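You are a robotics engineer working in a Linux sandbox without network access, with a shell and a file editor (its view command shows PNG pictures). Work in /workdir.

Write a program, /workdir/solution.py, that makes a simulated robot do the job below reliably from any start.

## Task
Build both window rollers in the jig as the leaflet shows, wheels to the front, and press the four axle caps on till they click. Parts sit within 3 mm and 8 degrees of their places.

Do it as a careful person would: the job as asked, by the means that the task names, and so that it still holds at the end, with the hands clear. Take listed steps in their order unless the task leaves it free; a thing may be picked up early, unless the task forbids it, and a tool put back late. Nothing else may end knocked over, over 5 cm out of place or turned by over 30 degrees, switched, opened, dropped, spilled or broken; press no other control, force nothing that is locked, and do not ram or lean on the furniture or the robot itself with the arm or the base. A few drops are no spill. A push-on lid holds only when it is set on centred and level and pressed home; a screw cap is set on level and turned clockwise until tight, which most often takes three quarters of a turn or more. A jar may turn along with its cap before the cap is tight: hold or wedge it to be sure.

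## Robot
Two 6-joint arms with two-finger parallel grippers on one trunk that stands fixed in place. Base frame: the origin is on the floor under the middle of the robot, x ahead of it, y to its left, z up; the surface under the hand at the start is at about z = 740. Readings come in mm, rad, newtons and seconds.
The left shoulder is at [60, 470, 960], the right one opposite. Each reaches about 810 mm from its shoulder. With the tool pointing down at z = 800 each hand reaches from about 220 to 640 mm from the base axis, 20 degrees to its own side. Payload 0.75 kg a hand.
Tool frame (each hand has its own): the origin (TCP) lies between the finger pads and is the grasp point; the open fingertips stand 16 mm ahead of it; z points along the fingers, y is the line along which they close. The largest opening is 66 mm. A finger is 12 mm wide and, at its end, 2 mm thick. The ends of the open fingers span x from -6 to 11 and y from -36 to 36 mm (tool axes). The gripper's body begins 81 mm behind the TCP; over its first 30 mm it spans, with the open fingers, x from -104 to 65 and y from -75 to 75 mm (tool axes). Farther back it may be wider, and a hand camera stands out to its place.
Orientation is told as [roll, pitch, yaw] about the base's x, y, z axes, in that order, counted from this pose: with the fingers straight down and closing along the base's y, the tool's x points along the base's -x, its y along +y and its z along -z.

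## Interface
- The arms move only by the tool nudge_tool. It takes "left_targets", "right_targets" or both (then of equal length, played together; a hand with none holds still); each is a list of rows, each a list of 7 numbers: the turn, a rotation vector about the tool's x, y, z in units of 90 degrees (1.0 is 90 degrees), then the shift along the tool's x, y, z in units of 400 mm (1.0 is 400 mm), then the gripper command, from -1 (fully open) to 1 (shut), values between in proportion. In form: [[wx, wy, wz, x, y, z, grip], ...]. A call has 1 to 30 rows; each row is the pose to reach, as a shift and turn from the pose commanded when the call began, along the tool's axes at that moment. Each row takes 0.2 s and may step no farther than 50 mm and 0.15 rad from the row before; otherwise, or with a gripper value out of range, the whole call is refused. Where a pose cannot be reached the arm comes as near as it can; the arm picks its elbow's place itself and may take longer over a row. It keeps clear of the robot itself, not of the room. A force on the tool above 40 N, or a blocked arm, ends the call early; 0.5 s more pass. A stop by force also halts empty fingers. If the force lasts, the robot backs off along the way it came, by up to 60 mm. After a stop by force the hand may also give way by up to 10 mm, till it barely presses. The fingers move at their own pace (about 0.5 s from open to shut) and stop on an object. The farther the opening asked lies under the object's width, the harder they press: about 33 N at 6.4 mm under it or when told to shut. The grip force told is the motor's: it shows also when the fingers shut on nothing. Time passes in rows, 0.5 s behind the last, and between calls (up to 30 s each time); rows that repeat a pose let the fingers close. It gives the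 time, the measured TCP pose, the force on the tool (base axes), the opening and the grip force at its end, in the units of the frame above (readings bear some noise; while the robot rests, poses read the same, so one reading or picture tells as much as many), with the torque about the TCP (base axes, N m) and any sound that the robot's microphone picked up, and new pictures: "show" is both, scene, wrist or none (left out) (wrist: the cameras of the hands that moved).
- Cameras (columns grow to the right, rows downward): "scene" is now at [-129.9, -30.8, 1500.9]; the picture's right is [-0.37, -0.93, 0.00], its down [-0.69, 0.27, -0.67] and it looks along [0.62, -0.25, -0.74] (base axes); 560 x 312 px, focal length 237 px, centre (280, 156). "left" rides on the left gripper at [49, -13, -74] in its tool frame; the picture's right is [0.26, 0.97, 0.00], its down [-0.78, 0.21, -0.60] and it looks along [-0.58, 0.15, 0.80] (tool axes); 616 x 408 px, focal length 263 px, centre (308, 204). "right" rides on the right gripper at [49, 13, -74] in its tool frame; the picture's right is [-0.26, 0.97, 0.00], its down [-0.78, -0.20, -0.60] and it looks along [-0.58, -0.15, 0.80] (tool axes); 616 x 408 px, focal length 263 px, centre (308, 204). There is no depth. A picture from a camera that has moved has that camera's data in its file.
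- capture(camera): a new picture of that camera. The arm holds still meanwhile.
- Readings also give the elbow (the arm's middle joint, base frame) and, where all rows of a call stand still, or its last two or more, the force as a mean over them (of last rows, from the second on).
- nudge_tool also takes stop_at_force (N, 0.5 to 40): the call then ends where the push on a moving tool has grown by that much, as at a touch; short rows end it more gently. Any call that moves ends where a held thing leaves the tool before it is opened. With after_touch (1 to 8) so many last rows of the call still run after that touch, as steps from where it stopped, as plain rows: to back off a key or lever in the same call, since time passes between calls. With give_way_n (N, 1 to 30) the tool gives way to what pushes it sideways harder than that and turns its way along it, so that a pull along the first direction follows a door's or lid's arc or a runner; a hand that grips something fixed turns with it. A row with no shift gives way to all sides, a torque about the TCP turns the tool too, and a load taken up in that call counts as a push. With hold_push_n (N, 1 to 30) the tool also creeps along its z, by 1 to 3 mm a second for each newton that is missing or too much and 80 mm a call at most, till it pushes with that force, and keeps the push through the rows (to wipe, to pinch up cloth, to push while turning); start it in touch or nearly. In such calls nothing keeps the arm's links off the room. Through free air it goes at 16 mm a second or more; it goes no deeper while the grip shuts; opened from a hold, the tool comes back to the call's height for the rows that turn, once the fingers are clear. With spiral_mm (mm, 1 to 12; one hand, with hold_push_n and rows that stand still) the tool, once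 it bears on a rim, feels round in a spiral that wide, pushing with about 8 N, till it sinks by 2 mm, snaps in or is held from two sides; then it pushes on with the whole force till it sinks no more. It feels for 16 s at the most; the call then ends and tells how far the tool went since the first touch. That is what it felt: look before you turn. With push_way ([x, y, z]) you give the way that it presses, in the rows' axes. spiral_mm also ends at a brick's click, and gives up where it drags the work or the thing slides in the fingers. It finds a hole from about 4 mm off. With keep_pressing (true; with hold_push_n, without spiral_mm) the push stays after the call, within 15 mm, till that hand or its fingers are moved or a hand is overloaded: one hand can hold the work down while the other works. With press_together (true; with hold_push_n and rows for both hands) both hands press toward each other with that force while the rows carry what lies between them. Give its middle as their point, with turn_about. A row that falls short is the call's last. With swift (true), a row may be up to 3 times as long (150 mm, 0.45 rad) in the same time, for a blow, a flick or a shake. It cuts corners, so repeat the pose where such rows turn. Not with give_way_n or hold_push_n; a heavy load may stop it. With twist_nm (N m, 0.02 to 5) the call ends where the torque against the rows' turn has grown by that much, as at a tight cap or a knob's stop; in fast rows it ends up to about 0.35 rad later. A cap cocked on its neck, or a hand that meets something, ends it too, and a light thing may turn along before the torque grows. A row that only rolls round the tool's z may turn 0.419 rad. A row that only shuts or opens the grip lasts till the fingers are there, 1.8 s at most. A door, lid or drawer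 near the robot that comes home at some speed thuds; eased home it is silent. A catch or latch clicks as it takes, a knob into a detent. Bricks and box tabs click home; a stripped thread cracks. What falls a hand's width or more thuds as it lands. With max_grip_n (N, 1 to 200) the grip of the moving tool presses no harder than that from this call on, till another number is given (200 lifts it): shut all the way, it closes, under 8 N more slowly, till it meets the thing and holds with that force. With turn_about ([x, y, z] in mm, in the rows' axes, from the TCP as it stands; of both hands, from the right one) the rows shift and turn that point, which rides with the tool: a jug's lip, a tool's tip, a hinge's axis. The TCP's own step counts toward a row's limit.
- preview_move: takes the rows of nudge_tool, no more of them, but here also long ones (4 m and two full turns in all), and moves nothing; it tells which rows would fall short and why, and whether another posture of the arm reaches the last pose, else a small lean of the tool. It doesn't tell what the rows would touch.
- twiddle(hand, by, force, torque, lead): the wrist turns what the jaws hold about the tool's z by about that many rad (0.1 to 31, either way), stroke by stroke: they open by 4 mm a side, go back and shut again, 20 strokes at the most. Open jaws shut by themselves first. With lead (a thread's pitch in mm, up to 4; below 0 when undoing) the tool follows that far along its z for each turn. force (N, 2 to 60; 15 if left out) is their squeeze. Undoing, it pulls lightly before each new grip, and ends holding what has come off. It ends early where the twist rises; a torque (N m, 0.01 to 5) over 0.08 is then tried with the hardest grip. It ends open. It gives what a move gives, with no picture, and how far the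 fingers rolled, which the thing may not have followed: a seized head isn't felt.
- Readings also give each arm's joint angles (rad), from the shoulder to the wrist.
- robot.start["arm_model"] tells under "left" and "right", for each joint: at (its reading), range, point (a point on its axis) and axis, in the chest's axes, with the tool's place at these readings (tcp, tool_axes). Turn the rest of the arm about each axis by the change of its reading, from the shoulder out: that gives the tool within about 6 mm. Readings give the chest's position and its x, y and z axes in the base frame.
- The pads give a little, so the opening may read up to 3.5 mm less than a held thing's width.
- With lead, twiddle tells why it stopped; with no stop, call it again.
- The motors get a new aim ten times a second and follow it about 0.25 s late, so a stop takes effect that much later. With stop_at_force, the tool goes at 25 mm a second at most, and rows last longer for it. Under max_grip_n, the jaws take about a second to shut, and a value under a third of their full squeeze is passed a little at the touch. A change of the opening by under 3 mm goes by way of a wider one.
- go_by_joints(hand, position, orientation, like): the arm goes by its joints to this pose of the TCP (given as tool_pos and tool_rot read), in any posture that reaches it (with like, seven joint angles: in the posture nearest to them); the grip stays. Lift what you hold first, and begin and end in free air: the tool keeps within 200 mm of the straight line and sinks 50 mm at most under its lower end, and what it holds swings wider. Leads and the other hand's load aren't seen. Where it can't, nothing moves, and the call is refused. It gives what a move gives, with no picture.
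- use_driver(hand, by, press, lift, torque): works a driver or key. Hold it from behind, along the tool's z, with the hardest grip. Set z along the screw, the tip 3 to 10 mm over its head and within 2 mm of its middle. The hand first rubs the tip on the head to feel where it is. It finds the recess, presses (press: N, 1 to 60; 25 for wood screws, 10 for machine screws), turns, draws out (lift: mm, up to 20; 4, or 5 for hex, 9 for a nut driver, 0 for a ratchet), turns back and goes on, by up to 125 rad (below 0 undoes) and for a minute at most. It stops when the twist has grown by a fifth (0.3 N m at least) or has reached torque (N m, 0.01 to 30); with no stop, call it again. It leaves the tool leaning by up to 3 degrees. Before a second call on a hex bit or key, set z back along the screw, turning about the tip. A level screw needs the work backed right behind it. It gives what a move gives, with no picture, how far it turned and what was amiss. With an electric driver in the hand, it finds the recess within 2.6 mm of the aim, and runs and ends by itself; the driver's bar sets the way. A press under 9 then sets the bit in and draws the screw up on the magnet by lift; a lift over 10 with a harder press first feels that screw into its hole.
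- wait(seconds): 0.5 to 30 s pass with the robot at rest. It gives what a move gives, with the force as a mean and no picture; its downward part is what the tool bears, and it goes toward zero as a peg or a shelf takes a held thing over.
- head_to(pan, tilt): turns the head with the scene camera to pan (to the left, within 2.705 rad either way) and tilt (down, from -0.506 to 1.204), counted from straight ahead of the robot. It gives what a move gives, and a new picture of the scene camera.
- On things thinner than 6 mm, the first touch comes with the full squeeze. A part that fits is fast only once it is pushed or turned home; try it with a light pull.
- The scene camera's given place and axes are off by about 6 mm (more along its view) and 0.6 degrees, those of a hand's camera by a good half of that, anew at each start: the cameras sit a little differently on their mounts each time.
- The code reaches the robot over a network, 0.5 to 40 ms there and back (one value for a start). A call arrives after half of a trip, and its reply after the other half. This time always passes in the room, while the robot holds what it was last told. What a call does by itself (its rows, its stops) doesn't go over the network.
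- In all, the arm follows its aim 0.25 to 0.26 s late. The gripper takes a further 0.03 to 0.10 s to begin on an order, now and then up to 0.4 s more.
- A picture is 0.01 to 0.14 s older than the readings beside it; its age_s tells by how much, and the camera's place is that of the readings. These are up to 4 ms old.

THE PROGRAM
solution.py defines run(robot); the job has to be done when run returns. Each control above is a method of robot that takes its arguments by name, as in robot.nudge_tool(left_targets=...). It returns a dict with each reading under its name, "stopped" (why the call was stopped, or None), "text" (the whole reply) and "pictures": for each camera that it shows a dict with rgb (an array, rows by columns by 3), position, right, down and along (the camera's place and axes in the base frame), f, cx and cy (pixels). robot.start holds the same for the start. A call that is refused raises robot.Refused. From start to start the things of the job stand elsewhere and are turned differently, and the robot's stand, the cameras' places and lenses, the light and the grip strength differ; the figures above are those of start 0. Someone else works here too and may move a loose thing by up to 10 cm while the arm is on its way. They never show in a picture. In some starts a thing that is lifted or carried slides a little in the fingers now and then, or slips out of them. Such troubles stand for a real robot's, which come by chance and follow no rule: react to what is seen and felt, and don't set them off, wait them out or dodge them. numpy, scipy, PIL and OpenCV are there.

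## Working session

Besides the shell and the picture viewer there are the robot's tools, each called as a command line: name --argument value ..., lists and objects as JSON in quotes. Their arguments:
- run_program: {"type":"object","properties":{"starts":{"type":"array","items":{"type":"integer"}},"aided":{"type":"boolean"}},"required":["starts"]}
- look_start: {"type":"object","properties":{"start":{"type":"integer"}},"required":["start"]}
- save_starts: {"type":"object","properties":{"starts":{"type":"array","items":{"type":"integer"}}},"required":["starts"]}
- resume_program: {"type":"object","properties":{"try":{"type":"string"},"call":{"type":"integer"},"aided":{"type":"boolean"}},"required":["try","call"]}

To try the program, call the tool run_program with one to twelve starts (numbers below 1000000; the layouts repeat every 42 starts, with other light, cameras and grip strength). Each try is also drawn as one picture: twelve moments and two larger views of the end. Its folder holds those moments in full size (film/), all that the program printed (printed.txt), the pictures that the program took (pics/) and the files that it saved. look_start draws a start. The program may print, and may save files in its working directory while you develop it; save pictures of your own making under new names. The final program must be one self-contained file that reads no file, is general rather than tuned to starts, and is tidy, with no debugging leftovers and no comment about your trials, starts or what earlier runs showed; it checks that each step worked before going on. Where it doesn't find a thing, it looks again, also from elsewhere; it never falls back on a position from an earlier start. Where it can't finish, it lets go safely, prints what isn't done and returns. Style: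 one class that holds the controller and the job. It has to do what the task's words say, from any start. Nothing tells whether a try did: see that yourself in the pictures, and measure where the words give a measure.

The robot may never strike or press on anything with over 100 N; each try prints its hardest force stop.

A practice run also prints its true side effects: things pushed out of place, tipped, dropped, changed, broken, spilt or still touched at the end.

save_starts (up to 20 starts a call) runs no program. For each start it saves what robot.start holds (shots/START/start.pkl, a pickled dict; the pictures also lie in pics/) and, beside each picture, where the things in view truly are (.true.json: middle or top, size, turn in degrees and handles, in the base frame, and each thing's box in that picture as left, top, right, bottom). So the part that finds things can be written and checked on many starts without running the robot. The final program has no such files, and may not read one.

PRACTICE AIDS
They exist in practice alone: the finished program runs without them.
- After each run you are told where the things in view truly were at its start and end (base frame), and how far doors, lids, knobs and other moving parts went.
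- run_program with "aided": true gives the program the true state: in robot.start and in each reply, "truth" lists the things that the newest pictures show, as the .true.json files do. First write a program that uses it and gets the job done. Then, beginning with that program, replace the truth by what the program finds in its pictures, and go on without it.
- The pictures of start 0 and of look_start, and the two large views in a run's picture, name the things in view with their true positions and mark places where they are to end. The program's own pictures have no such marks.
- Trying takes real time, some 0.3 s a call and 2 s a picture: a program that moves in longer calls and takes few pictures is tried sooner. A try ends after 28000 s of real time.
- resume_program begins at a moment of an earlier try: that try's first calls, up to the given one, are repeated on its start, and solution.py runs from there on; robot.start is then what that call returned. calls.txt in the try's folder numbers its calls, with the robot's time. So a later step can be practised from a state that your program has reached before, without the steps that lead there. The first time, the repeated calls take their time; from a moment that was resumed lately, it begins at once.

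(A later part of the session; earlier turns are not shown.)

```bash
cd /workdir; cat src/job.py
```

```text
SLACK = np.array([0.7, 0.7, 0.7, 0.004, 0.004, 0.004])
ARM_SPREAD = np.r_[np.radians([1, 0.8, 0.8, 3, 2.5, 2.5]), 5, 4, 3, SLACK, 2.6, 2.6, 5, 0.005, 0.005, 0.005]
STIFFNESS = np.array([43.0, 265.0, 227.0, 10.0, 37.0, 10.4])
MOUNT = {hand: frame(Rotation.from_matrix([[side * 0.2559, -0.7757, -0.5769], [0.9667, side * 0.2053, side * 0.1528],
                                           [0, -0.5967, 0.8024]]).as_matrix(), [48.56, -side * 12.9, -73.5])
         for hand, side in zip(HANDS, (1, -1))}
WIDE, CARRY = 66.0, 66.0
OUTLOOKS = (((0, 30), (-160, 60), (-170, 250), (-50, 210), (90, 290)), ((0, -20), (-160, -20), (-160, -180), (-10, -180)))


class Mishap(Exception):
    """A step did not work out; the hand is to be freed and the step planned anew."""


class RollerBuilder:
    """Builds both rollers, with one Kalman filter over the arms' errors and the poses of all things."""

    def __init__(self, robot):
        self.robot, self.reading, self.heard = robot, robot.start, ''
        self.arms = [SimpleNamespace(name=hand, slot=slice(21 * k, 21 * k + 21), error=np.zeros(21), aim=None,
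                                     opening=WIDE, load=None, play=np.zeros((2, 6)), seen_from=np.zeros(6), parked=False)
                     for k, hand in enumerate(HANDS)]
        self.spread = np.diag(np.tile(ARM_SPREAD, 2) ** 2)
        self.things, self.jig = [], None

    # What is believed about the arms and the things.

    def joints(self, arm):
        return read_joints(self.reading, arm.name)

    def tool(self, arm, q=None):
        """Where the tool truly is at these joint readings."""
        pose = forward(arm.name, (self.joints(arm) if q is None else q) + arm.error[:6])[0]
        return shifted(pose, arm.error[9:15] + np.r_[arm.error[6:9], 0, 0, 0])

    def joints_for(self, arm, pose):
        return inverse(arm.name, shifted(pose, -arm.error[9:15] - np.r_[arm.error[6:9], 0, 0, 0])) - arm.error[:6]

    def mount(self, arm):
        return MOUNT[arm.name] @ frame(turn(arm.error[18:]), arm.error[15:18])

    def new_thing(self, kind, shape, pose, spread, holder=None):
        size = len(self.spread)
        self.spread = np.pad(self.spread, (0, 6))
        thing = SimpleNamespace(kind=kind, shape=shape, slot=slice(size, size + 6), seat=None, misses=0, score=0.0)
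        self.believe(thing, pose, spread, holder)
        return thing

    def believe(self, thing, pose, spread, holder=None, on=None):
        """Starts afresh with a thing's pose: in the tool's axes if it has a holder, tied to the thing it is on."""
        thing.pose, thing.holder = pose, holder
        tie = lever(pose[:3, 3] - on.pose[:3, 3]) if on else np.zeros((6, 6))
        self.spread[thing.slot] = tie @ self.spread[(on or thing).slot]
        self.spread[:, thing.slot] = self.spread[:, (on or thing).slot] @ tie.T
        self.loosen(thing, spread)

    def loosen(self, thing, spread):
        self.spread[thing.slot, thing.slot] += np.diag(np.square(spread))

    def expect(self, arm, thing):
        """A thing's pose in the camera's axes, and how it changes with everything that is uncertain."""
        slopes, own, eye = np.zeros((6, len(self.spread))), np.zeros((6, 21)), self.mount(arm)
        if not thing.holder:
            q, point = self.joints(arm), thing.pose[:3, 3]
            tool = self.tool(arm, q)
            eye = tool @ eye
            own[:, :15] = np.c_[jacobian(arm.name, q + arm.error[:6], point), np.eye(6, 3), lever(point - tool[:3, 3])]
        pose, back = np.linalg.inv(eye) @ thing.pose, np.kron(np.eye(2), eye[:3, :3].T)
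        slopes[:, thing.slot], slopes[:, arm.slot] = back, -back @ own - np.pad(lever(pose[:3, 3]), ((0, 0), (15, 0)))
        return pose, slopes

    def hiding(self, arm, view, thing):
        """The shapes that may hide a thing, with their poses in the camera's axes."""
        places = [(other, (np.linalg.inv(self.mount(arm)) if other.holder else view.back) @ other.pose)
                  for other in [thing] + self.things]
        way = places[0][1][:3, 3] / np.linalg.norm(places[0][1][:3, 3])
        return [(other.shape, place) for other, place in places if other is not thing and other is not self.jig
                and np.linalg.norm(np.cross(place[:3, 3], way)) < thing.shape.radius + other.shape.radius + 10]

    def sight(self, arm, view, thing, start=None):
        """Matches a thing in a picture, by a search or from a start; the fit tells whether it is good."""
        pose, slopes = self.expect(arm, thing)
        spread = slopes @ self.spread @ slopes.T + bias(thing.shape, pose)
        if start is None:
            fit = match(view, thing.shape, pose, spread, self.hiding(arm, view, thing), thing.kind != 'fingers')
        else:
            fit = refine(view, thing.shape, pose, spread, twist_between(pose, start), self.hiding(arm, view, thing))
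        if fit:
            fit.slopes, fit.expected, fit.good = slopes, spread, fit.score > 0.38 and fit.surprise < 6
        return fit

    def locate(self, arm, view, things):
        """Matches still things as one shape, which is harder to mistake than any of them, for the camera's pose."""
        sets = [visible_edges(view, thing.shape, view.back @ thing.pose, self.hiding(arm, view, thing), 0.01, False)
                for thing in things]
        middle = np.vstack([edges.points for edges in sets]).mean(0)
        pose, slopes = self.expect(arm, things[0])
        slopes, scene, pose = lever(middle - pose[:3, 3]) @ slopes, merged(sets, middle), frame(np.eye(3), middle)
        spread = slopes @ self.spread @ slopes.T + np.diag(np.repeat([0.3, 0.002], 3) ** 2)
        fit = match(view, scene, pose, spread, tries=3)
        if fit and fit.score < 0.6:
            other = match(view, scene, pose, spread + np.diag(np.repeat([4, 0.02], 3) ** 2), tries=3)
            if other and other.score > max(0.5, fit.score + 0.08):
                self.spread[arm.slot, arm.slot] += np.diag((0.5 * ARM_SPREAD) ** 2)
                fit = other
        return fit.pose @ np.linalg.inv(pose) @ view.back if fit and fit.score > 0.45 else None

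    def learn(self, fit):
        gain = self.spread @ fit.slopes.T @ np.linalg.inv(fit.expected)
        self.spread = self.spread - gain @ (fit.expected - fit.spread) @ gain.T
        self.spread = (self.spread + self.spread.T) / 2
        step = gain @ fit.twist
        for arm in self.arms:
            arm.error = arm.error + step[arm.slot]
        for thing in self.things:
            thing.pose = shifted(thing.pose, step[thing.slot])

    def picture(self, arm):
        """A new picture of the hand's camera; what was learnt about the last posture alone fades."""
        self.drive(arm, [arm.aim], show='wrist')
        view, q = prepare(self.reading['pictures'][arm.name]), self.joints(arm)
        view.mask = finger_mask(view, self.mount(arm), self.reading[arm.name + '_grip_width'])
        kept = 0.99 * np.exp(-np.linalg.norm((q - arm.seen_from) * (2, 2, 2, 1, 1, 1)) / 1.5)
        slack = slice(arm.slot.start + 9, arm.slot.start + 15)
        arm.error[9:15] *= kept
        self.spread[slack] *= kept
        self.spread[:, slack] *= kept
        self.spread[slack, slack] += np.diag((1 - kept ** 2) * SLACK ** 2)
        arm.seen_from = q
        view.back = np.linalg.inv(self.tool(arm) @ self.mount(arm))
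        return view

    def look(self, arm, view=None):
        """Matches all things near the camera, the large ones first, and looks for those that are missing."""
        view = view or self.picture(arm)
        shown = [thing for thing in self.things if not thing.holder and self.in_view(arm, view, thing)]
        shown.sort(key=lambda thing: (thing is self.jig, -thing.shape.radius))
        back = self.locate(arm, view, shown) if len(shown) > 1 else None
        for thing in self.things:
            thing.score = 0.0
        for thing in shown + [arm.load] * bool(arm.load):
            fit = back is not None and not thing.holder and self.sight(arm, view, thing, back @ thing.pose)
            if not fit or not fit.good or fit.score < 0.55:
                fit = self.sight(arm, view, thing)
            if fit and fit.score > 0.55 and not fit.good and self.is_loose(thing):
                self.loosen(thing, [2, 2, 1, 0.005, 0.005, 0.03])
                fit = self.sight(arm, view, thing)
            if fit and fit.good:
                self.learn(fit)
                thing.misses, thing.score = 0, fit.score
            elif fit and fit.edges.share > 0.6:
                thing.misses += 1
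        self.things = [thing for thing in self.things if thing.misses < 2 or not self.is_loose(thing)]
        view.back = np.linalg.inv(self.tool(arm) @ self.mount(arm))
        self.discover(arm, view, [kind for kind in KINDS if self.missing(kind)])
        for thing in sorted(filter(self.is_loose, self.things), key=lambda thing: (thing.shape.radius, thing.score)):
            if any(other is not thing and not other.holder and overlaps(other, thing) for other in self.things):
                self.forget(thing)
        return view

    def in_view(self, arm, view, thing):
        pose = view.back @ thing.pose
        return (np.linalg.norm(pose[:3, 3]) < (560 if thing is self.jig else 450)
                and visible_edges(view, thing.shape, pose, self.hiding(arm, view, thing), 4.0).share > 0.2)

    def forget(self, thing):
        self.things = [other for other in self.things if other is not thing]

    def is_loose(self, thing):
        return thing is not self.jig and not thing.seat and not thing.holder

    def missing(self, kind):
        return sum(thing.kind == kind for thing in self.things) < (4 if kind in ('wheel', 'cap') else 2)

    def discover(self, arm, view, kinds, cell=1.5):
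        """Adds the parts of these kinds that the picture shows where nothing was known to be."""
        if not kinds:
            return
        (near, far), (right, left) = BENCH_AREA
        grid = np.moveaxis(np.mgrid[near:far:cell, right:left:cell, 5:6], 0, -1)[:, :, 0]
        places, eye = apply(self.jig.pose, grid), np.linalg.inv(view.back @ self.jig.pose)[:3, 3]
        points = apply(view.back, places)
        pixels = project(view, points)
        usable = (points[..., 2] > 20) & (pixels > 0).all(-1) & (pixels < view.size - 1).all(-1)
        usable &= ~lookup(view.mask, pixels) & (np.linalg.norm(points, axis=-1) < min(560, 2.2 * eye[2]))
        usable[usable] = ~covered(BENCH, eye, grid[usable], 0)
        for kind in kinds:
            usable &= lookup(self.reliefs()[1], places[..., 1::-1] + (900, 0)) == 0
            if usable.sum() < 1000:
                return
            turns, radius = KINDS[kind].turns, SHAPES[kind].radius
            yaws = np.arange(0, np.pi, max(0.13, 5 / radius)) if turns <= 2 else [0.0]
            for cell_at, yaw in patches(view, pixels, usable, kind, cell, yaws):
                fit = best_way_round(view, kind, flat(*places[cell_at][:2], TABLE, yaw), 3.0)
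                if fit and fit.score > 0.53 and fit.edges.share > 0.65:
                    self.add(arm, view, kind, fit)

    def add(self, arm, view, kind, fit):
        """Takes a thing that was found standing on the bench into the filter."""
        pose, eye = np.linalg.inv(view.back) @ fit.pose, np.linalg.inv(view.back)[:3, 3]
        place = eye + (pose[:3, 3] - eye) * (TABLE - eye[2]) / (pose[2, 3] - eye[2])
        turning = 0.001 if kind in ('wheel', 'cap') else 0.1
        thing = self.new_thing(kind, SHAPES[kind], flat(*place, yaw_of(pose)), [30, 30, 0.1, 0.001, 0.001, turning])
        self.things.append(thing)
        fit = self.sight(arm, view, thing, fit.pose)
        if fit and fit.good:
            self.learn(fit)
            thing.score = fit.score
            view.back = np.linalg.inv(self.tool(arm) @ self.mount(arm))
        else:
            self.forget(thing)

    def reliefs(self, without=None):
        placed = [(thing.shape, thing.pose) for thing in self.things if not thing.holder and thing is not without]
        return relief(placed + [(BENCH, self.jig.pose if self.jig else flat(470, -100, TABLE))])

    # Moving the arms.

    def call(self, name, **arguments):
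        self.reading = getattr(self.robot, name)(**arguments)
        self.heard += self.reading['text']

    def sync(self, arm, q):
        """Goes by the joints, after which the arm's aim is known exactly."""
        pose, like = forward(arm.name, q)[0], np.insert(q * SENSE[arm.name], 2, 0)
        self.call('go_by_joints', hand=arm.name, position=pose[:3, 3].tolist(), like=like.tolist(),
                  orientation=Rotation.from_matrix(pose[:3, :3] @ DOWN).as_euler('xyz').tolist())
        arm.aim = q

    def drive(self, arm, aims, **options):
        """Sends joint aims as rows."""
        for first in range(0, len(aims), 20):
            batch = np.array(aims[first:first + 20])
            steps = np.linalg.inv(forward(arm.name, arm.aim)[0]) @ forward(arm.name, batch)[0]
            rows = np.c_[turn_of(steps[:, :3, :3]) / (np.pi / 2), steps[:, :3, 3] / 400,
                         np.full(len(batch), 1 - 2 * arm.opening / WIDE)]
            self.call('nudge_tool', **{arm.name + '_targets': rows.tolist()}, **options)
            arm.aim = batch[-1]
            if self.reading['stopped'] or 'out of reach' in self.reading['text']:
                arm.aim = self.joints(arm)
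                raise Mishap('the %s arm was stopped: %s' % (arm.name, self.reading['stopped'] or 'out of reach'))

    def glide(self, arm, aims, pace=40.0):
        """Eases the aim along a path of joint aims, at up to pace millimetres a row."""
        aims = np.vstack([arm.aim, aims])
        poses = forward(arm.name, aims)[0]
        shifts = np.linalg.norm(np.diff(poses[:, :3, 3], axis=0), axis=1) / pace
        turns = np.linalg.norm(turn_of(poses[1:, :3, :3] @ np.swapaxes(poses[:-1, :3, :3], 1, 2)), axis=1) / 0.125
        length = np.r_[0, np.cumsum(np.max([shifts, turns, np.abs(np.diff(aims, axis=0)).max(1) / 0.2], 0) + 1e-9)]
        count = int(length[-1]) + 4
        speeds = np.minimum(1, 0.4 * np.arange(1, count + 1)) * np.r_[np.ones(count - 3), 0.6, 0.25, 0.05]
        marks = np.r_[np.cumsum(speeds) / speeds.sum(), 1] * length[-1]
        self.drive(arm, np.stack([np.interp(marks, length, column) for column in aims.T], 1))

    def follow(self, arm, path, pace=40.0, free=True):
        """Leads the joints' readings along a path, aiming past it by what friction holds back."""
        ahead, back = friction_lag(arm.name, path[1:])
        ways, lag = np.diff(path, axis=0), path[0] - arm.aim
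        lags = np.where(ways > 1e-6, ahead + arm.play[0], np.where(ways < -1e-6, back + arm.play[1], lag))
        self.glide(arm, np.stack([path[:-1] - lags, path[1:] - lags], 1).reshape(-1, 6), pace)
        if free:
            surprise = np.clip(self.joints(arm) - path[-1], -0.008, 0.008) * (0.8, 0.8, 0.8, 0.3, 0.3, 0.3)
            arm.play = np.clip(arm.play + surprise * [ways[-1] > 1e-6, ways[-1] < -1e-6], -0.02, 0.02)
< truncated lines 266-368 >
...0, 0:2 * np.pi / turns:np.pi / 6].reshape(3, -1)
        spots = self.jig.pose @ flat(x, y, 0, yaw)
        points = apply(spots, part.shape.points[::4] * (1, 1, 0))
        on_bench = (points[..., :2] - self.jig.pose[:2, 3] > np.array(BENCH_AREA)[:, 0] + 22).all((1, 2))
        return spots[on_bench & (clearance(maps[2], points) > -2)]

    def plan(self, kind, parts, seats):
        """The cheapest next move of a part: straight to a seat, or to a spot from which it can get there."""
        facts, maps, plans = KINDS[kind], self.reliefs(), []
        extra = np.array([grip.cost for grip in facts.grips])
        sources = np.array([part.pose for part in parts])
        goals = raised(np.array([seat.on.pose @ seat.pose for seat in seats]), facts.release)
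        takes = [self.costs(arm, kind, sources, maps) for arm in self.arms]
        puts = [self.costs(arm, kind, goals, maps, True) for arm in self.arms]

        def consider(cost, number, part, grip, tool, seat, goal):
            arm = self.arms[number]
            plans.append(SimpleNamespace(cost=cost + 0.3 * (arm.parked), arm=arm, part=parts[part], seat=seat,
                                         grip=facts.grips[grip], goal=goal, put=tool,
                                         take=np.linalg.inv(sources[part]) @ takes[number][1][part, grip]))

        for number in (0, 1):
            total = takes[number][0][:, None] + puts[number][0] + extra
            part, seat, grip = np.unravel_index(total.argmin(), total.shape)
            consider(total.min(), number, part, grip, puts[number][1][seat, grip], seats[seat], goals[seat])
        for part in range(len(parts)) if min(plan.cost for plan in plans) > 2.5 else ():
            maps = self.reliefs(parts[part])
            spots = self.free_spots(parts[part], maps)
            stops = [self.costs(arm, kind, spots, maps) for arm in self.arms]
            onward = np.min([(stop[0] + put[0].min(0) + extra).min(1) for stop, put in zip(stops, puts)], 0)
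            for number in (0, 1):
                total = takes[number][0][part] + stops[number][0] + extra + np.minimum(onward, 20)[:, None] + 1.5
                spot, grip = np.unravel_index(total.argmin(), total.shape)
                consider(total.min(), number, part, grip, stops[number][1][spot, grip], None, spots[spot])
        best = min(plans, key=lambda plan: plan.cost)
        if not np.isfinite(best.cost):
            raise Mishap('no way to take a %s' % kind)
        return best

    # Finding the jig and the parts.

    def look_at(self, arm, point, distance):
        """Takes a picture of a point from about that far beyond the fingers, in the handiest posture."""
        rots = leaning(*np.mgrid[0:2 * np.pi:np.pi / 12, 0.1:0.75:0.1].reshape(2, -1))
        tools = frame(rots, point - rots @ (-0.2 * distance, 0, distance))
        q = self.joints_for(arm, tools)
        cost = awkwardness(q) + 0.3 * np.abs(q - self.joints(arm)).sum(1) + 4 * (1 + rots[:, 2, 2])
        q, tools, cost = (each[np.isfinite(cost)] for each in (q, tools, cost))
        points = np.concatenate([apply(tools, finger_points(WIDE)), body_points(arm.name, q, tools)], 1)
        cost[clearance(self.reliefs()[2], points) < 25] = np.inf
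        if not np.isfinite(cost).any():
            return None
        arm.opening = WIDE
        self.fly(arm, q[cost.argmin()])
        return self.picture(arm)

    def calibrate(self, arm, view):
        """Finds the camera's place on the hand from how it sees the open fingers."""
        fingers = self.new_thing('fingers', finger_shape(WIDE), np.eye(4), [0.2, 0.2, 0.3, 0.002, 0.002, 0.002], arm)
        fit = self.sight(arm, view, fingers)
        if fit and fit.good:
            self.learn(fit)
            view.mask = finger_mask(view, self.mount(arm), WIDE)
            view.back = np.linalg.inv(self.tool(arm) @ self.mount(arm))

    def find_jig(self, arm, view):
        fits = []
        for x, y in np.mgrid[450:650:70, -140:150:70].reshape(2, -1).T:
            axes = np.kron(np.eye(2), view.back[:3, :3])
            spread = axes @ np.diag([18, 18, 10, 0.05, 0.05, 0.06]) ** 2 @ axes.T
            fits.append(match(view, SHAPES['jig'], view.back @ flat(x, y, TABLE), spread))
        fit = max((fit for fit in fits if fit and fit.edges.share > 0.5),
                  key=lambda fit: fit.score, default=None)
        if fit and fit.score > 0.45:
            found = np.linalg.inv(view.back) @ fit.pose
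            jig = self.new_thing('jig', SHAPES['jig'], flat(*found[:2, 3], TABLE, yaw_of(found)), [8, 8, 0.1, 0.001, 0.001, 0.05])
            fit = self.sight(arm, view, jig, fit.pose)
            if fit and fit.good:
                self.jig, self.things = jig, [jig]
                self.learn(fit)

    def survey(self):
        """Finds the jig, brings both cameras into agreement with it, and finds the parts."""
        for arm in self.arms:
            self.sync(arm, self.joints(arm))
        for arm, x, y in [(arm, x, y) for x, y in ((560, 20), (510, -70), (510, 70)) for arm in self.arms]:
            view = not self.jig and self.look_at(arm, np.array([x, y, TABLE]), 290)
            if view:
                self.calibrate(arm, view)
                self.find_jig(arm, view)
        if not self.jig:
            raise Mishap('the jig was not found')
        for arm, spots in zip(self.arms, OUTLOOKS):
            for x, y in spots:
                view = self.look_at(arm, self.jig.pose[:3, 3] + (x, y, 0), 220)
                if view:
                    self.calibrate(arm, view)
                    self.look(arm, view)

    def search(self, kind, near):
        """Looks over the bench, first around a place, until no part of a kind is missing."""
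        spots = sorted((self.jig.pose[:3, 3] + (x, y, 0) for side in OUTLOOKS for x, y in side),
                       key=lambda spot: np.linalg.norm(spot - near))
        for spot, distance in [(near * (1, 1, 0) + TABLE * UP, 200)] + [(spot, far) for far in (150, 230) for spot in spots]:
            if not self.missing(kind):
                return
            for arm in sorted(self.arms, key=lambda arm: np.linalg.norm(spot - SHOULDER[arm.name]) + 150 * arm.parked):
                view = self.look_at(arm, spot, distance)
                if view:
                    self.look(arm, view)
                    break

    # Taking a part and putting it down.

    def miss(self, arm, goal, height, point):
        return apply(goal, point[None])[0] + height * UP - apply(self.tool(arm), point[None])[0]

    def sink(self, arm, goal, height, point, pace=8.0, free=True):
        """Takes a point of the tool to that height over its goal, and tells at which height it has come to rest."""
        self.slide(arm, point, apply(goal, point[None])[0] + height * UP, pace=pace, free=free)
        return -self.miss(arm, goal, 0, point)[2]

    def confirm(self, arm, part):
        """Looks at a loose part before it is taken, and makes sure which way round it lies."""
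        view = self.look(arm)
        fit = best_way_round(view, part.kind, part.pose, 1.0)
        if not part.score or not fit or abs(yaw_of(np.linalg.inv(view.back @ part.pose) @ fit.pose)) > 1:
            self.forget(part)
            self.discover(arm, view, [part.kind])
            raise Mishap('a %s is not where it was seen' % part.kind)

    def pick(self, plan):
        arm, part, grip = plan.arm, plan.part, plan.grip
        arm.opening = WIDE
        self.fly(arm, self.joints_for(arm, raised(part.pose @ plan.take, CARRY)))
        self.confirm(arm, part)
        self.poise(arm, part.pose @ plan.take, 32)
        self.confirm(arm, part)
        self.set_opening(arm, grip.opening)
        goal = part.pose @ plan.take
        self.poise(arm, goal, 17, level_at=0)
        self.sink(arm, goal, 11, TIP)
        if self.sink(arm, goal, 0.3, TIP, free=False) > 0.9:
            self.sink(arm, goal, 0, TIP, free=False)
        if np.abs(self.miss(arm, goal, 0, TIP)).max() > 2.5:
            raise Mishap('the fingers did not get down to the %s' % part.kind)
        width = self.set_opening(arm, 0)
        if not max(grip.width - 4.5, 0.4) < width < grip.width + 2:
            self.set_opening(arm, grip.opening)
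            raise Mishap('the %s is not in the fingers' % part.kind)
        held = np.linalg.inv(self.tool(arm)) @ part.pose
        held[1, 3] -= apply(held @ plan.take, TIP[None])[0, 1]
        self.believe(part, held, [0.8, 0.4, 0.6, 0.02, 0.03, 0.03], arm)
        arm.load, arm.width = part, width
        self.rise(arm, 40)
        self.look_holding(arm)

    def look_holding(self, arm):
        """Looks at the load and what lies under it; a load that has slid in the fingers is sought anew."""
        load = arm.load
        self.loosen(load, [0.3, 0.1, 0.3, 0.005, 0.01, 0.005])
        view = self.look(arm)
        if self.reading[arm.name + '_grip_width'] < arm.width - min(2, arm.width / 2):
            raise Mishap('the %s slipped out' % load.kind)
        if not load.score:
            self.loosen(load, [2.5, 0.5, 2.5, 0.05, 0.15, 0.05])
            self.look(arm, view)
        if not load.score:
            raise Mishap('the %s cannot be seen in the fingers' % load.kind)

    def goal_of(self, plan):
        """The tool's pose with its load at the target, as both are believed to be now."""
        target, held = plan.seat.on.pose @ plan.seat.pose if plan.seat else plan.goal, plan.part.pose
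        step = 2 * np.pi / KINDS[plan.part.kind].turns
        spin = step * np.round(yaw_of(np.linalg.inv(target) @ plan.put @ held) / step)
        return target @ flat(0, 0, 0, spin) @ np.linalg.inv(held)

    def align(self, plan, entry):
        """Brings the load to just over its entry, by sight."""
        arm, part = plan.arm, plan.part
        for attempt in range(4):
            self.poise(arm, self.goal_of(plan), entry + 11, part.pose[:3, 3], entry)
            self.look_holding(arm)
            wrist = self.joints_for(arm, raised(self.goal_of(plan), entry))[3:]
            if np.abs(wrist - self.joints(arm)[3:]).max() < max(0.5 / part.shape.radius, 0.01):
                break
        self.lower(plan, entry + 6.5, True)
        self.look_holding(arm)
        self.lower(plan, entry + 2.5, True)

    def lower(self, plan, height, free=False):
        return self.sink(plan.arm, self.goal_of(plan), height, plan.part.pose[:3, 3], 4, free)

    def press(self, arm, point, forces):
        """Presses straight down with a point of the tool, harder and harder until something clicks."""
        q, rest, self.heard = self.joints(arm), arm.aim, ''
        give = -jacobian(arm.name, q + arm.error[:6], apply(self.tool(arm), point[None])[0])[2] / 1000 / STIFFNESS
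        for force in forces:
            self.glide(arm, [rest + force * give], 6)
            if 'click' in self.heard:
                break
        self.glide(arm, [rest], 15)
        return 'click' in self.heard

    def release(self, plan):
        arm, part = plan.arm, plan.part
        self.set_opening(arm, plan.grip.width + 5)
        arm.load = None
        if plan.seat:
            self.believe(part, self.tool(arm) @ part.pose, np.zeros(6))
            self.believe(part, self.seated_pose(part, plan.seat), [0.7, 0.7, 2.5, 0.04, 0.04, 0.02], on=plan.seat.on)
        else:
            pose = self.tool(arm) @ part.pose
            self.believe(part, flat(*pose[:2, 3], TABLE, yaw_of(pose)), [1.5, 1.5, 0.1, 0.001, 0.001, 0.03])
        part.seat = plan.seat
        self.rise(arm, CARRY)
        self.set_opening(arm, WIDE)
        self.look(arm)

    def seated_pose(self, part, seat):
        step, target = 2 * np.pi / KINDS[part.kind].turns, seat.on.pose @ seat.pose
        return target @ flat(0, 0, 0, step * np.round(yaw_of(np.linalg.inv(target) @ part.pose) / step))

    def place(self, plan):
        arm, part, facts = plan.arm, plan.part, KINDS[plan.part.kind]
        self.rise(arm, CARRY)
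        goal = self.goal_of(plan)
        self.fly(arm, self.joints_for(arm, raised(plan.put, TABLE + CARRY + 8 - apply(plan.put, TIP[None])[0, 2])))
        self.look_holding(arm)
        if not plan.seat:
            self.poise(arm, self.goal_of(plan), 12, part.pose[:3, 3], 0)
            self.lower(plan, -2)
            return self.release(plan)
        for attempt in range(4):
            self.align(plan, facts.entry)
            if part.kind == 'cap':
                if self.lower(plan, facts.entry - 5) < facts.entry - 1.5 and self.press(arm, part.pose[:3, 3], range(6, 37, 6)):
                    break
            elif self.lower(plan, max(facts.entry - 6, facts.release - 2)) < facts.entry - 1.5 \
                    and self.lower(plan, facts.release - 1.5) < facts.release + 1.2:
                break
        else:
            raise Mishap('the %s does not go in' % part.kind)
        self.release(plan)
        self.check_seat(part)

    def check_seat(self, part):
        gap = twist_between(self.seated_pose(part, part.seat), part.pose)
        if not part.score or np.abs(gap[:3]).max() > 1.6 or np.abs(gap[3:]).max() > 0.08:
            raise Mishap('the %s does not sit right' % part.kind)
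        pose = flat(*part.pose[:2, 3], part.pose[2, 3] - gap[2], yaw_of(part.pose))
        self.believe(part, pose, [0.3, 0.3, 0.1, 0.001, 0.001, 0.005], on=part.seat.on)

    def free_hand(self, arm):
        """After a mishap: gets the hand up and open, and its aim known."""
        if arm.load:
            self.forget(arm.load)
            arm.load = None
        self.set_opening(arm, self.reading[arm.name + '_grip_width'] + 6)
        self.rise(arm, CARRY)
        self.set_opening(arm, WIDE)
        self.sync(arm, self.joints(arm))

    def fill(self, kind):
        """One step of the leaflet: a part of this kind goes to each of its seats."""
        facts = KINDS[kind]
        seats = [SimpleNamespace(on=thing, pose=pose) for thing in self.things if thing.kind == facts.on for pose in facts.seats]
        near, mishaps = self.jig.pose[:3, 3], 0
        for attempt in range(5 * len(seats)):
            empty = [seat for seat in seats if not any(thing.seat is seat for thing in self.things)]
            if not empty or mishaps > 2:
                break
            self.search(kind, near)
            parts = [thing for thing in self.things if thing.kind == kind and self.is_loose(thing)]
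            if not parts:
                break
            plan = self.plan(kind, parts, empty)
            near = plan.part.pose[:3, 3]
            try:
                self.pick(plan)
                self.place(plan)
            except Mishap as mishap:
                print('Trying again:', mishap)
                mishaps += 1
                self.free_hand(plan.arm)

    def build(self):
        self.survey()
        for kind in KINDS:
            self.fill(kind)
        for arm in self.arms:
            self.park(arm)


def run(robot):
    RollerBuilder(robot).build()
```

```bash
cd /workdir; sed -n 262,372p src/job.py
```

```text
        self.glide(arm, np.stack([path[:-1] - lags, path[1:] - lags], 1).reshape(-1, 6), pace)
        if free:
            surprise = np.clip(self.joints(arm) - path[-1], -0.008, 0.008) * (0.8, 0.8, 0.8, 0.3, 0.3, 0.3)
            arm.play = np.clip(arm.play + surprise * [ways[-1] > 1e-6, ways[-1] < -1e-6], -0.02, 0.02)

    def slide(self, arm, point, goal, wrist=None, pace=15.0, free=True):
        """Takes a point of the tool straight to a goal with the three large joints, while the wrist goes to its angles."""
        q = self.joints(arm)
        start, path = apply(self.tool(arm, q), point[None])[0], [q]
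        count = 1 + int(np.linalg.norm(goal - start) / 12)
        for share in np.arange(1, count + 1) / count:
            q = np.r_[q[:3], path[0][3:] + (0 if wrist is None else share * (wrist - path[0][3:]))]
            for _ in range(3):
                now = apply(self.tool(arm, q), point[None])[0]
                slopes = jacobian(arm.name, q + arm.error[:6], now)[:3, :3]
                q = q + np.r_[np.linalg.solve(slopes, start + share * (goal - start) - now), 0, 0, 0]
            path.append(q)
        if not 0.3 < q[2] < 3:
            raise Mishap('the %s arm cannot reach' % arm.name)
        self.follow(arm, np.array(path), pace, free)

    def poise(self, arm, goal, height, point=TIP, level_at=None):
        """Brings the tool over a pose, turned so that it will have that pose's axes at the height level_at."""
        wrist = self.joints_for(arm, raised(goal, height if level_at is None else level_at))[3:]
        if not np.isfinite(wrist).all():
            raise Mishap('the %s arm cannot reach' % arm.name)
        self.slide(arm, point, apply(goal, point[None])[0] + height * UP, wrist)

    def rise(self, arm, height):
        """Lifts the fingertips straight to this height over the bench."""
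        tool = self.tool(arm)
        tip = apply(tool, TIP[None])[0]
        lift = TABLE + height - tip[2]
        wrist = self.joints_for(arm, raised(tool, lift))[3:]
        if lift > 1:
            self.slide(arm, TIP, tip + lift * UP, wrist if np.isfinite(wrist).all() else None, free=False)

    def set_opening(self, arm, opening):
        arm.opening = min(opening, WIDE)
        self.drive(arm, [arm.aim] * 3)
        return self.reading[arm.name + '_grip_width']

    def routes(self, arm, goal):
        """Joint paths to a posture, low ones first; those that keep a load level come before the others."""
        start, share = self.joints(arm), np.linspace(0, 1, 41)
        first, last = self.tool(arm, start), self.tool(arm, goal)
        swing = np.arctan2(last[1, 1], last[0, 1]) - np.arctan2(first[1, 1], first[0, 1])
        bump = np.minimum(1, 1.6 * np.sin(np.pi * share))
        for lift in (0, 30, 70, 130, 200):
            for angle in swing + np.array([0, -2, 2]) * np.pi:
                rest = turn_of(about(2, -angle) @ last[:3, :3] @ first[:3, :3].T)
                rots = about(2, share * angle) @ Rotation.from_rotvec(np.outer(share, rest)).as_matrix() @ first[:3, :3]
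                line = first[:3, 3] + np.outer(share, last[:3, 3] - first[:3, 3])
                path = self.joints_for(arm, raised(frame(rots, line), lift * bump))
                if np.isfinite(awkwardness(path[1:-1])).all() and np.abs(np.diff(path, axis=0)).max() < 0.3:
                    yield path
            yield start + np.outer(share, goal - start) - np.outer(bump * lift / 550, [0, 1, 0, 0, 0, 0])

    def fly(self, arm, goal, parking=False):
        """Moves to a posture by the first route that is clear, after the other arm has made room."""
        for other in self.arms:
            if other is not arm and not other.parked and not parking:
                self.park(other)
        heights, best = self.reliefs()[2], (np.inf, None)
        own = finger_points(self.reading[arm.name + '_grip_width'])
        if arm.load:
            own = np.vstack([own, apply(arm.load.pose, arm.load.shape.points[::5])])
        for path in self.routes(arm, goal):
            tools = self.tool(arm, path)
            gaps = clearance(heights, np.concatenate([apply(tools, own), body_points(arm.name, path, tools)], 1))
            best = min(best, ((gaps < 10).sum(), path), key=lambda item: item[0])
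            if not best[0]:
                break
        if best[0] > 5:
            raise Mishap('no clear way for the %s arm' % arm.name)
        arm.parked = parking
        self.follow(arm, best[1])

    def park(self, arm):
        rest = inverse(arm.name, frame(DOWN, SHOULDER[arm.name] + (270, 0, 70)))
        self.fly(arm, np.r_[rest[:5], np.clip(self.joints(arm)[5], -2, 2)], parking=True)

    # Planning.

    def costs(self, arm, kind, poses, maps, seated=False):
        """For each pose of a part and each of its grips: the least cost over the part's symmetry, and that tool pose."""
        facts = KINDS[kind]
        spins = flat(0, 0, 0, np.arange(facts.turns) * 2 * np.pi / facts.turns)
        tools = poses[:, None, None] @ spins @ np.array([grip.pose for grip in facts.grips])[:, None]
        openings = np.array([grip.width + 5 if seated else grip.opening for grip in facts.grips])
        q = self.joints_for(arm, tools)
        cost = np.maximum(awkwardness(q), awkwardness(self.joints_for(arm, raised(tools, 60))))
        for some in np.array_split(np.argwhere(np.isfinite(cost)), 1 + cost.size // 8000):
            at = tuple(some.T)
            fingers = apply(tools[at], finger_points(openings[at[1]]))
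            body = np.concatenate([body_points(arm.name, q[at], tools[at]),
                                   apply(raised(tools[at], 30), finger_points(WIDE)[::3])], 1)
            clear = (clearance(maps[0], fingers) > 0) & (clearance(maps[1], body) > 5)
            close = 0.5 * (clearance(maps[1], fingers) < 0) + 1.5 * (clearance(maps[2], body) < 9)
            cost[at] += np.where(clear, close, np.inf)
        best = cost.argmin(2)
        return cost.min(2), np.take_along_axis(tools, best[..., None, None, None], 2)[:, :, 0]

    def free_spots(self, part, maps):
        """Poses on the bench where a part can be put down to be taken anew."""
        turns = KINDS[part.kind].turns
        x, y, yaw = np.mgrid[-195:50:30, -225:260:30, 0:2 * np.pi / turns:np.pi / 6].reshape(3, -1)
        spots = self.jig.pose @ flat(x, y, 0, yaw)
        points = apply(spots, part.shape.points[::4] * (1, 1, 0))
        on_bench = (points[..., :2] - self.jig.pose[:2, 3] > np.array(BENCH_AREA)[:, 0] + 22).all((1, 2))
        return spots[on_bench & (clearance(maps[2], points) > -2)]
```

```bash
cd /workdir; cat src/shapes.py src/plan.py src/find.py
```

```text
def new_shape():
    return SimpleNamespace(boxes=[], posts=[], lines=[], rings=[], tubes=[])


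def add_box(shape, x, y, z, edges='tbv'):
    """A box with those of its top, bottom and vertical edges that show in pictures."""
    x, y = sorted(x), sorted(y)
    shape.boxes.append(list(zip(x, y, z)))
    corners = [(x[0], y[0]), (x[1], y[0]), (x[1], y[1]), (x[0], y[1])]
    for a, b in zip(corners, corners[1:] + corners[:1]):
        ends = {'t': ((*a, z[1]), (*b, z[1])), 'b': ((*a, z[0]), (*b, z[0])), 'v': ((*a, z[0]), (*a, z[1]))}
        shape.lines += [ends[edge] for edge in edges]


def add_post(shape, x, y, radius, z, edges='tv'):
    shape.posts.append((x, y, radius, *z))
    shape.rings += [(x, y, radius, z[edge == 't']) for edge in edges if edge in 'tb']
    if 'v' in edges:
        shape.tubes.append((x, y, radius, *z))


def jig_shape():
    shape, top = new_shape(), 16.0
    add_box(shape, (-66.6, 66.6), (-84, 84), (0, top), 'tv')
    for row in (-34, 34):
        for side in (-1, 1):
            shape.rings.append((np.sign(row) * 57.8, side * 75.8, 3.7, top + 0.6))
            add_box(shape, (row + side * 16.8, row + side * 21.5), (-50, 50), (top, top + 3.8), '')
            add_box(shape, (row - 15, row + 15), (side * 57.7, side * 64.5), (top, top + 7.8), 't')
            shape.lines += [((row + side * x, -50, top + z), (row + side * x, 50, top + z))
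                            for x, z in ((15.5, 0), (16.8, 3.8), (21.5, 3.8), (21.5, 0))]
            shape.lines += [((row - 15, side * y, top), (row + 15, side * y, top)) for y in (56.5, 64.5)]
    return sampled(shape)


def housing_shape():
    shape, floor, top = new_shape(), 4.5, 14.7
    add_box(shape, (-48, 48), (-15, 15), (0, floor), '')
    add_box(shape, (-48, 48), (10.5, 15), (0, top), '')
    shape.lines += [((-x, y, z), (x, y, z)) for x, y, z in (
        (56, -15, 0), (56, 15, 0), (48, -15, floor), (48, 10.5, floor), (48, 10.5, top), (48, 15, top))]
    for side in (-1, 1):
        add_box(shape, (side * 48, side * 56), (-15, 15), (0, top), 'tv')
        shape.lines += [((side * x, -15, z), (side * x, 15, z)) for x, z in ((56, 0), (48, floor))]
        for x, y, radius, tip, height in ((31, -7, 3, 2, 26), (6.5, -3.2, 1.95, 1.15, 12.9)):
            add_post(shape, side * x, y, radius, (floor, height - 1.1), 'v')
            add_post(shape, side * x, y, tip, (height - 1.1, height), 't')
    return sampled(shape)


def wheel_shape():
    shape = new_shape()
    add_post(shape, 0, 0, 14.95, (0, 9.3), 'tb')
    shape.rings += [(0, 0, 6.8, 9.3), (0, 0, 3.3, 9.3)]
    return sampled(shape)


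def spacer_shape():
    shape = new_shape()
    add_box(shape, (-12.5, 12.5), (-10.47, 10.47), (0, 9.4))
    shape.rings += [(x, 0, 2.3, 9.4) for x in (-6.5, 6.5)]
    return sampled(shape)


def plate_shape():
    shape = new_shape()
    add_box(shape, (-56, 56), (-15, 15), (0, 2.5), 't')
    add_box(shape, (-11.9, 11.9), (2.45, 5.6), (2.5, 17.6))
    shape.rings += [(x, -7, 3.4, 2.5) for x in (-31, 31)]
    return sampled(shape)


def cap_shape():
    shape = new_shape()
    add_post(shape, 0, 0, 6.85, (0, 9.9), 'tbv')
    add_post(shape, 0, 0, 5, (9.9, 12.1), 't')
    return sampled(shape)


def finger_shape(width):
    """The edges by which both fingers stand out in their own camera, in tool axes."""
    shape = new_shape()
    for side in (-1, 1):
        tip = np.array([[8.42, 2.0, 16.2], [-1.33, 0, 16.2], [8.42, 0, 16.2]]) + [0, width / 2, 0]
        lines = [(tip[0], tip[0] + [6.97, 14.55, -34]), (tip[1], tip[1] + [-14.83, 4.03, -42]), (tip[1], tip[2])]
        shape.lines += list(np.array(lines) * [1, side, 1])
    return sampled(shape)


def sampled(shape):
    """Adds points along the shape's edges, a millimetre apart, with their directions and strand numbers."""
    points, tangents = [], []
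    for a, b in np.array(shape.lines, float):
        length = np.linalg.norm(b - a)
        count = max(1, int(length))
        points.append(a + np.outer((np.arange(count) + 0.5) / count, b - a))
        tangents.append(np.tile((b - a) / length, (count, 1)))
    for x, y, radius, z in shape.rings:
        angle = np.linspace(0, 2 * np.pi, int(2 * np.pi * radius), endpoint=False)
        points.append(np.c_[x + radius * np.cos(angle), y + radius * np.sin(angle), 0 * angle + z])
        tangents.append(np.c_[-np.sin(angle), np.cos(angle), 0 * angle])
    shape.strands = np.repeat(np.arange(len(points)), [len(strand) for strand in points])
    shape.points, shape.tangents = np.vstack(points), np.vstack(tangents)
    shape.boxes = np.array(shape.boxes, float).reshape(-1, 2, 3)
    shape.radius = np.hypot(*shape.points[:, :2].T).max()
    shape.height = shape.points[:, 2].max()
    return shape


SHAPES = {'jig': jig_shape(), 'housing': housing_shape(), 'wheel': wheel_shape(), 'spacer': spacer_shape(),
          'plate': plate_shape(), 'cap': cap_shape()}


def bench_shape():
    """What stands tall around the jig, in its axes: the leaning leaflets and the kit of the next work place."""
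    shape = new_shape()
    for z in range(0, 290, 6):
        for y in ((-300, 218), (400, 850)):
            add_box(shape, (98 + 0.36 * z, 260), y, (z, z + 6))
    for x, y in ((-45, 358), (-97, 443), (30, 426)):
        add_post(shape, x, y, 30, (0, 127))
    add_box(shape, (-225, -145), (412, 450), (0, 142))
    add_box(shape, (-240, 96), (470, 850), (0, 60))
    return sampled(shape)


def grips(x, y, low, touch, azimuths, width, opening, cost=0.0):
    """Ways to pinch a part at (x, y): the fingertips' middle at the height touch, their corners not under low."""
    ways = []
    for azimuth in np.radians(azimuths):
        for lean in np.radians([5, 15, 25, 33, 39, 43, 46]):
            rot, middle = leaning(azimuth, lean), np.array([x, y, max(touch, low + 4.9 * np.sin(lean))])
            ways.append(SimpleNamespace(pose=frame(rot, middle - rot @ TIP), width=width, opening=opening,
                                        cost=cost + (lean - 0.4) ** 2 + 0.5 * ramp(lean, 0.68, 0.8)))
    return ways


TIP = np.array([3.55, 0.0, 16.2])
BENCH, BENCH_AREA = bench_shape(), ((-242, 245), (-293, 410))
KINDS = {
    'housing': SimpleNamespace(
        on='jig', seats=[flat(x, 0, 16, -np.pi / 2) for x in (34, -34)], entry=7.8, release=0, turns=1,
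        grips=grips(0, 12.75, 6.6, 9, (0, 180), 4.5, 13)
        + grips(52.15, 0, 8.5, 10, (90, 270), 7.7, 14, 1.5) + grips(-52.15, 0, 8.5, 10, (90, 270), 7.7, 14, 1.5)),
    'wheel': SimpleNamespace(
        on='housing', seats=[flat(x, -7, 4.5) for x in (-31, 31)], entry=21.5, release=10.5, turns=24,
        grips=grips(0, 0, 1.8, 4.3, [0], 29.6, 40)),
    'spacer': SimpleNamespace(
        on='housing', seats=[flat(0, -3.2, 4.5)], entry=8.4, release=6, turns=2,
        grips=grips(0, 0, 5.3, 0, [0], 20.8, 31) + grips(0, 0, 5.3, 0, [90], 24.6, 35)
        + grips(0, 0, 5, 0, (49.8, 130.2), 32.2, 42, 1.5)),
    'plate': SimpleNamespace(
        on='housing', seats=[flat(0, 0, 14.7)], entry=11.3, release=0, turns=1,
        grips=grips(0, 4, 6.5, 9, (0, 180), 3.1, 14) + grips(0, 4, 7, 11, (90, 270), 24, 35, 0.5)
        + grips(0, 4, 7, 11, (78, 102, 258, 282), 24, 35, 1.0) + grips(0, 4, 7, 11, (69, 111, 249, 291), 23.5, 35, 2.0)),
    'cap': SimpleNamespace(
        on='housing', seats=[flat(x, -7, 17.2) for x in (-31, 31)], entry=8.8, release=0, turns=24,
        grips=grips(0, 0, 3, 5.5, [0], 13.9, 25)),
}


def finger_points(opening):
    """Points all over both fingers, in tool axes."""
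    low, high = finger_corners(0)[:2].reshape(2, 2, 4, 3).transpose(1, 0, 2, 3)
    cuts = [low[0] + share * (high[0] - low[0]) for share in (0, 0.08, 0.17, 0.28, 0.4, 0.6, 0.8, 1)] + [high[1]]
    points = np.concatenate([np.concatenate([cut, (cut + cut[[1, 3, 0, 2]]) / 2]) for cut in cuts])
    points = points + np.multiply.outer(opening, [[0, 0.5, 0]])
    return np.concatenate([points, points * [1, -1, 1]], -2)


def body_points(hand, q, tool):
    """Points on the gripper's rail, bracket, camera and wrist, and under the forearm."""
    own = [(x, y, z) for x, z in ((-25, -81), (25, -81), (-35, -111)) for y in np.linspace(-75, 75, 9)]
    own += [(x, y, z) for x, z in ((-104, -97), (-85, -94), (-65, -90), (65, -68), (80, -110)) for y in (-28, 0, 28)]
    own += [(x, y, z) for x, y in ((-38, 0), (38, 0), (0, -38), (0, 38)) for z in (-140, -170, -200, -230)]
    _, points, axes = forward(hand, q)
    forearm = [points[..., 3, :] + share * (points[..., 2, :] - points[..., 3, :]) + side * axes[..., 1, :] - 40 * UP
               for share in (0, 0.1, 0.2, 0.35) for side in (-25, 0, 25)]
    return np.concatenate([apply(tool, np.array(own, float)), np.stack(forearm, -2)], -2)


def relief(placed):
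    """Maps of the height over the bench, with everything widened by 1, by 4 and by 11 mm."""
    heights, pieces = np.zeros((1000, 1800), np.float32), []
    heights[:190] = 100
    for shape, pose in placed:
        pieces += [apply(pose, np.stack(np.meshgrid(*box.T), -1).reshape(-1, 3)) for box in shape.boxes]
        pieces += [apply(pose, np.array([(x + radius * np.cos(a), y + radius * np.sin(a), z)
                                         for a in np.arange(16) * np.pi / 8 for z in ends]))
                   for x, y, radius, *ends in shape.posts]
    for piece in sorted(pieces, key=lambda piece: piece[:, 2].max()):
        outline = cv2.convexHull((piece[:, 1::-1] + (900, 0)).round().astype(np.int32))
        cv2.fillConvexPoly(heights, outline, piece[:, 2].max() - TABLE)
    return [cv2.dilate(heights, cv2.getStructuringElement(cv2.MORPH_ELLIPSE, (size, size))) for size in (3, 9, 23)]


def clearance(heights, points):
    """How far the lowest of each set of points stays above a height map."""
    return (points[..., 2] - TABLE - lookup(heights, points[..., 1::-1] + (900, 0))).min(-1)


def awkwardness(q):
    """A cost for a posture, which grows toward the joints' limits and is endless beyond them."""
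    within = ((q > (-2.6, -1.6, 0.43, -1.9, 0.28, -2.92)) & (q < (2.6, 1.2, 2.7, 1.9, 2.08, 2.92))).all(-1)
    cost = 1.5 * ramp(q[..., 1], 1.05, 1.2) ** 2 + ramp(-q[..., 4], -0.6, -0.28) ** 2 + 0.4 * q[..., 3] ** 2
    return np.where(within, cost + ramp(np.abs(q[..., 5]), 2.6, 2.92) + ramp(q[..., 4], 1.8, 2.08), np.inf)


def overlaps(thing, other):
    """Whether the other thing's middle lies within this thing's footprint."""
    return (np.abs((np.linalg.inv(thing.pose) @ other.pose)[:2, 3]) < thing.shape.points[:, :2].max(0) - 1).all()


def best_way_round(view, kind, pose, doubt):
    """The best fit of a part that stands on the bench near this pose, whichever way round."""
    shape, turns, axes = SHAPES[kind], KINDS[kind].turns, np.kron(np.eye(2), view.back[:3, :3])
    spread = axes @ np.diag([doubt] * 3 + [0.01, 0.01, 1.3 * doubt / shape.radius if turns <= 2 else 0.001]) ** 2 @ axes.T
    fits = [match(view, shape, view.back @ pose @ flat(0, 0, 0, yaw), spread) for yaw in (0, np.pi / turns)[:1 + (turns <= 2)]]
    return max(filter(None, fits), key=lambda fit: fit.score, default=None)


def ramp(value, low, high):
    return np.clip((value - low) / (high - low), 0, 1)


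def tint(kind, light, red, yellow):
    """How much a colour, told as its difference from the bench's wood, looks like that of a kind of part."""
    grey = ramp(-yellow, 0.06, 0.14) * ramp(-red, -0.1, 0.04)
    return {'housing': grey, 'wheel': grey * ramp(light, 0.0, 0.2), 'spacer': ramp(red, 0.15, 0.35),
            'cap': np.maximum(grey * ramp(-light, -0.35, -0.15), ramp(-light, 0.4, 0.7)),
            'plate': np.maximum(ramp(yellow, 0.04, 0.14) * ramp(-red, -0.1, -0.04), ramp(light, 0.2, 0.4))}[kind]


def stencil(shape, yaw, cell):
    """A filter that sets a shape's footprint against the ground around it."""
    size = int((shape.radius + 10) / cell)
    grid = np.moveaxis(np.mgrid[-size:size + 1, -size:size + 1], 0, -1) * cell @ about(2, yaw)[:2, :2]
    half = np.abs(shape.points[:, :2]).max(0)
    outside = (np.abs(grid) - half).max(-1) if len(shape.boxes) else np.linalg.norm(grid, axis=-1) - shape.radius
    inner, outer = outside < -1, (outside > 3) & (outside < 9)
    return (inner / inner.sum() - outer / outer.sum()).astype(np.float32)


def patches(view, pixels, usable, kind, cell, yaws):
    """Cells of a grid on the bench, with a yaw each, where the colours suggest a part; the likeliest first."""
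    colour = cv2.GaussianBlur(np.log(view.rgb.astype(np.float32) + 8), (0, 0), 0.6)
    colour = cv2.remap(colour, pixels.astype(np.float32), None, cv2.INTER_LINEAR, borderMode=cv2.BORDER_REPLICATE)
    channels = colour.mean(2), colour[..., 0] - colour[..., 1], colour[..., 1] - colour[..., 2]
    likeness = (usable * tint(kind, *(c - np.median(c[usable]) for c in channels))).astype(np.float32)
    answers = np.array([cv2.filter2D(likeness, -1, stencil(SHAPES[kind], yaw, cell)) for yaw in yaws])
    best, gap, found = answers.max(0) * usable, int(max(12, SHAPES[kind].radius / 3) / cell), []
    while len(found) < 8 and best.max() > 0.3:
        row, column = np.unravel_index(best.argmax(), best.shape)
        found.append(((row, column), yaws[answers[:, row, column].argmax()]))
        best[max(row - gap, 0):row + gap, max(column - gap, 0):column + gap] = 0
    return found
```

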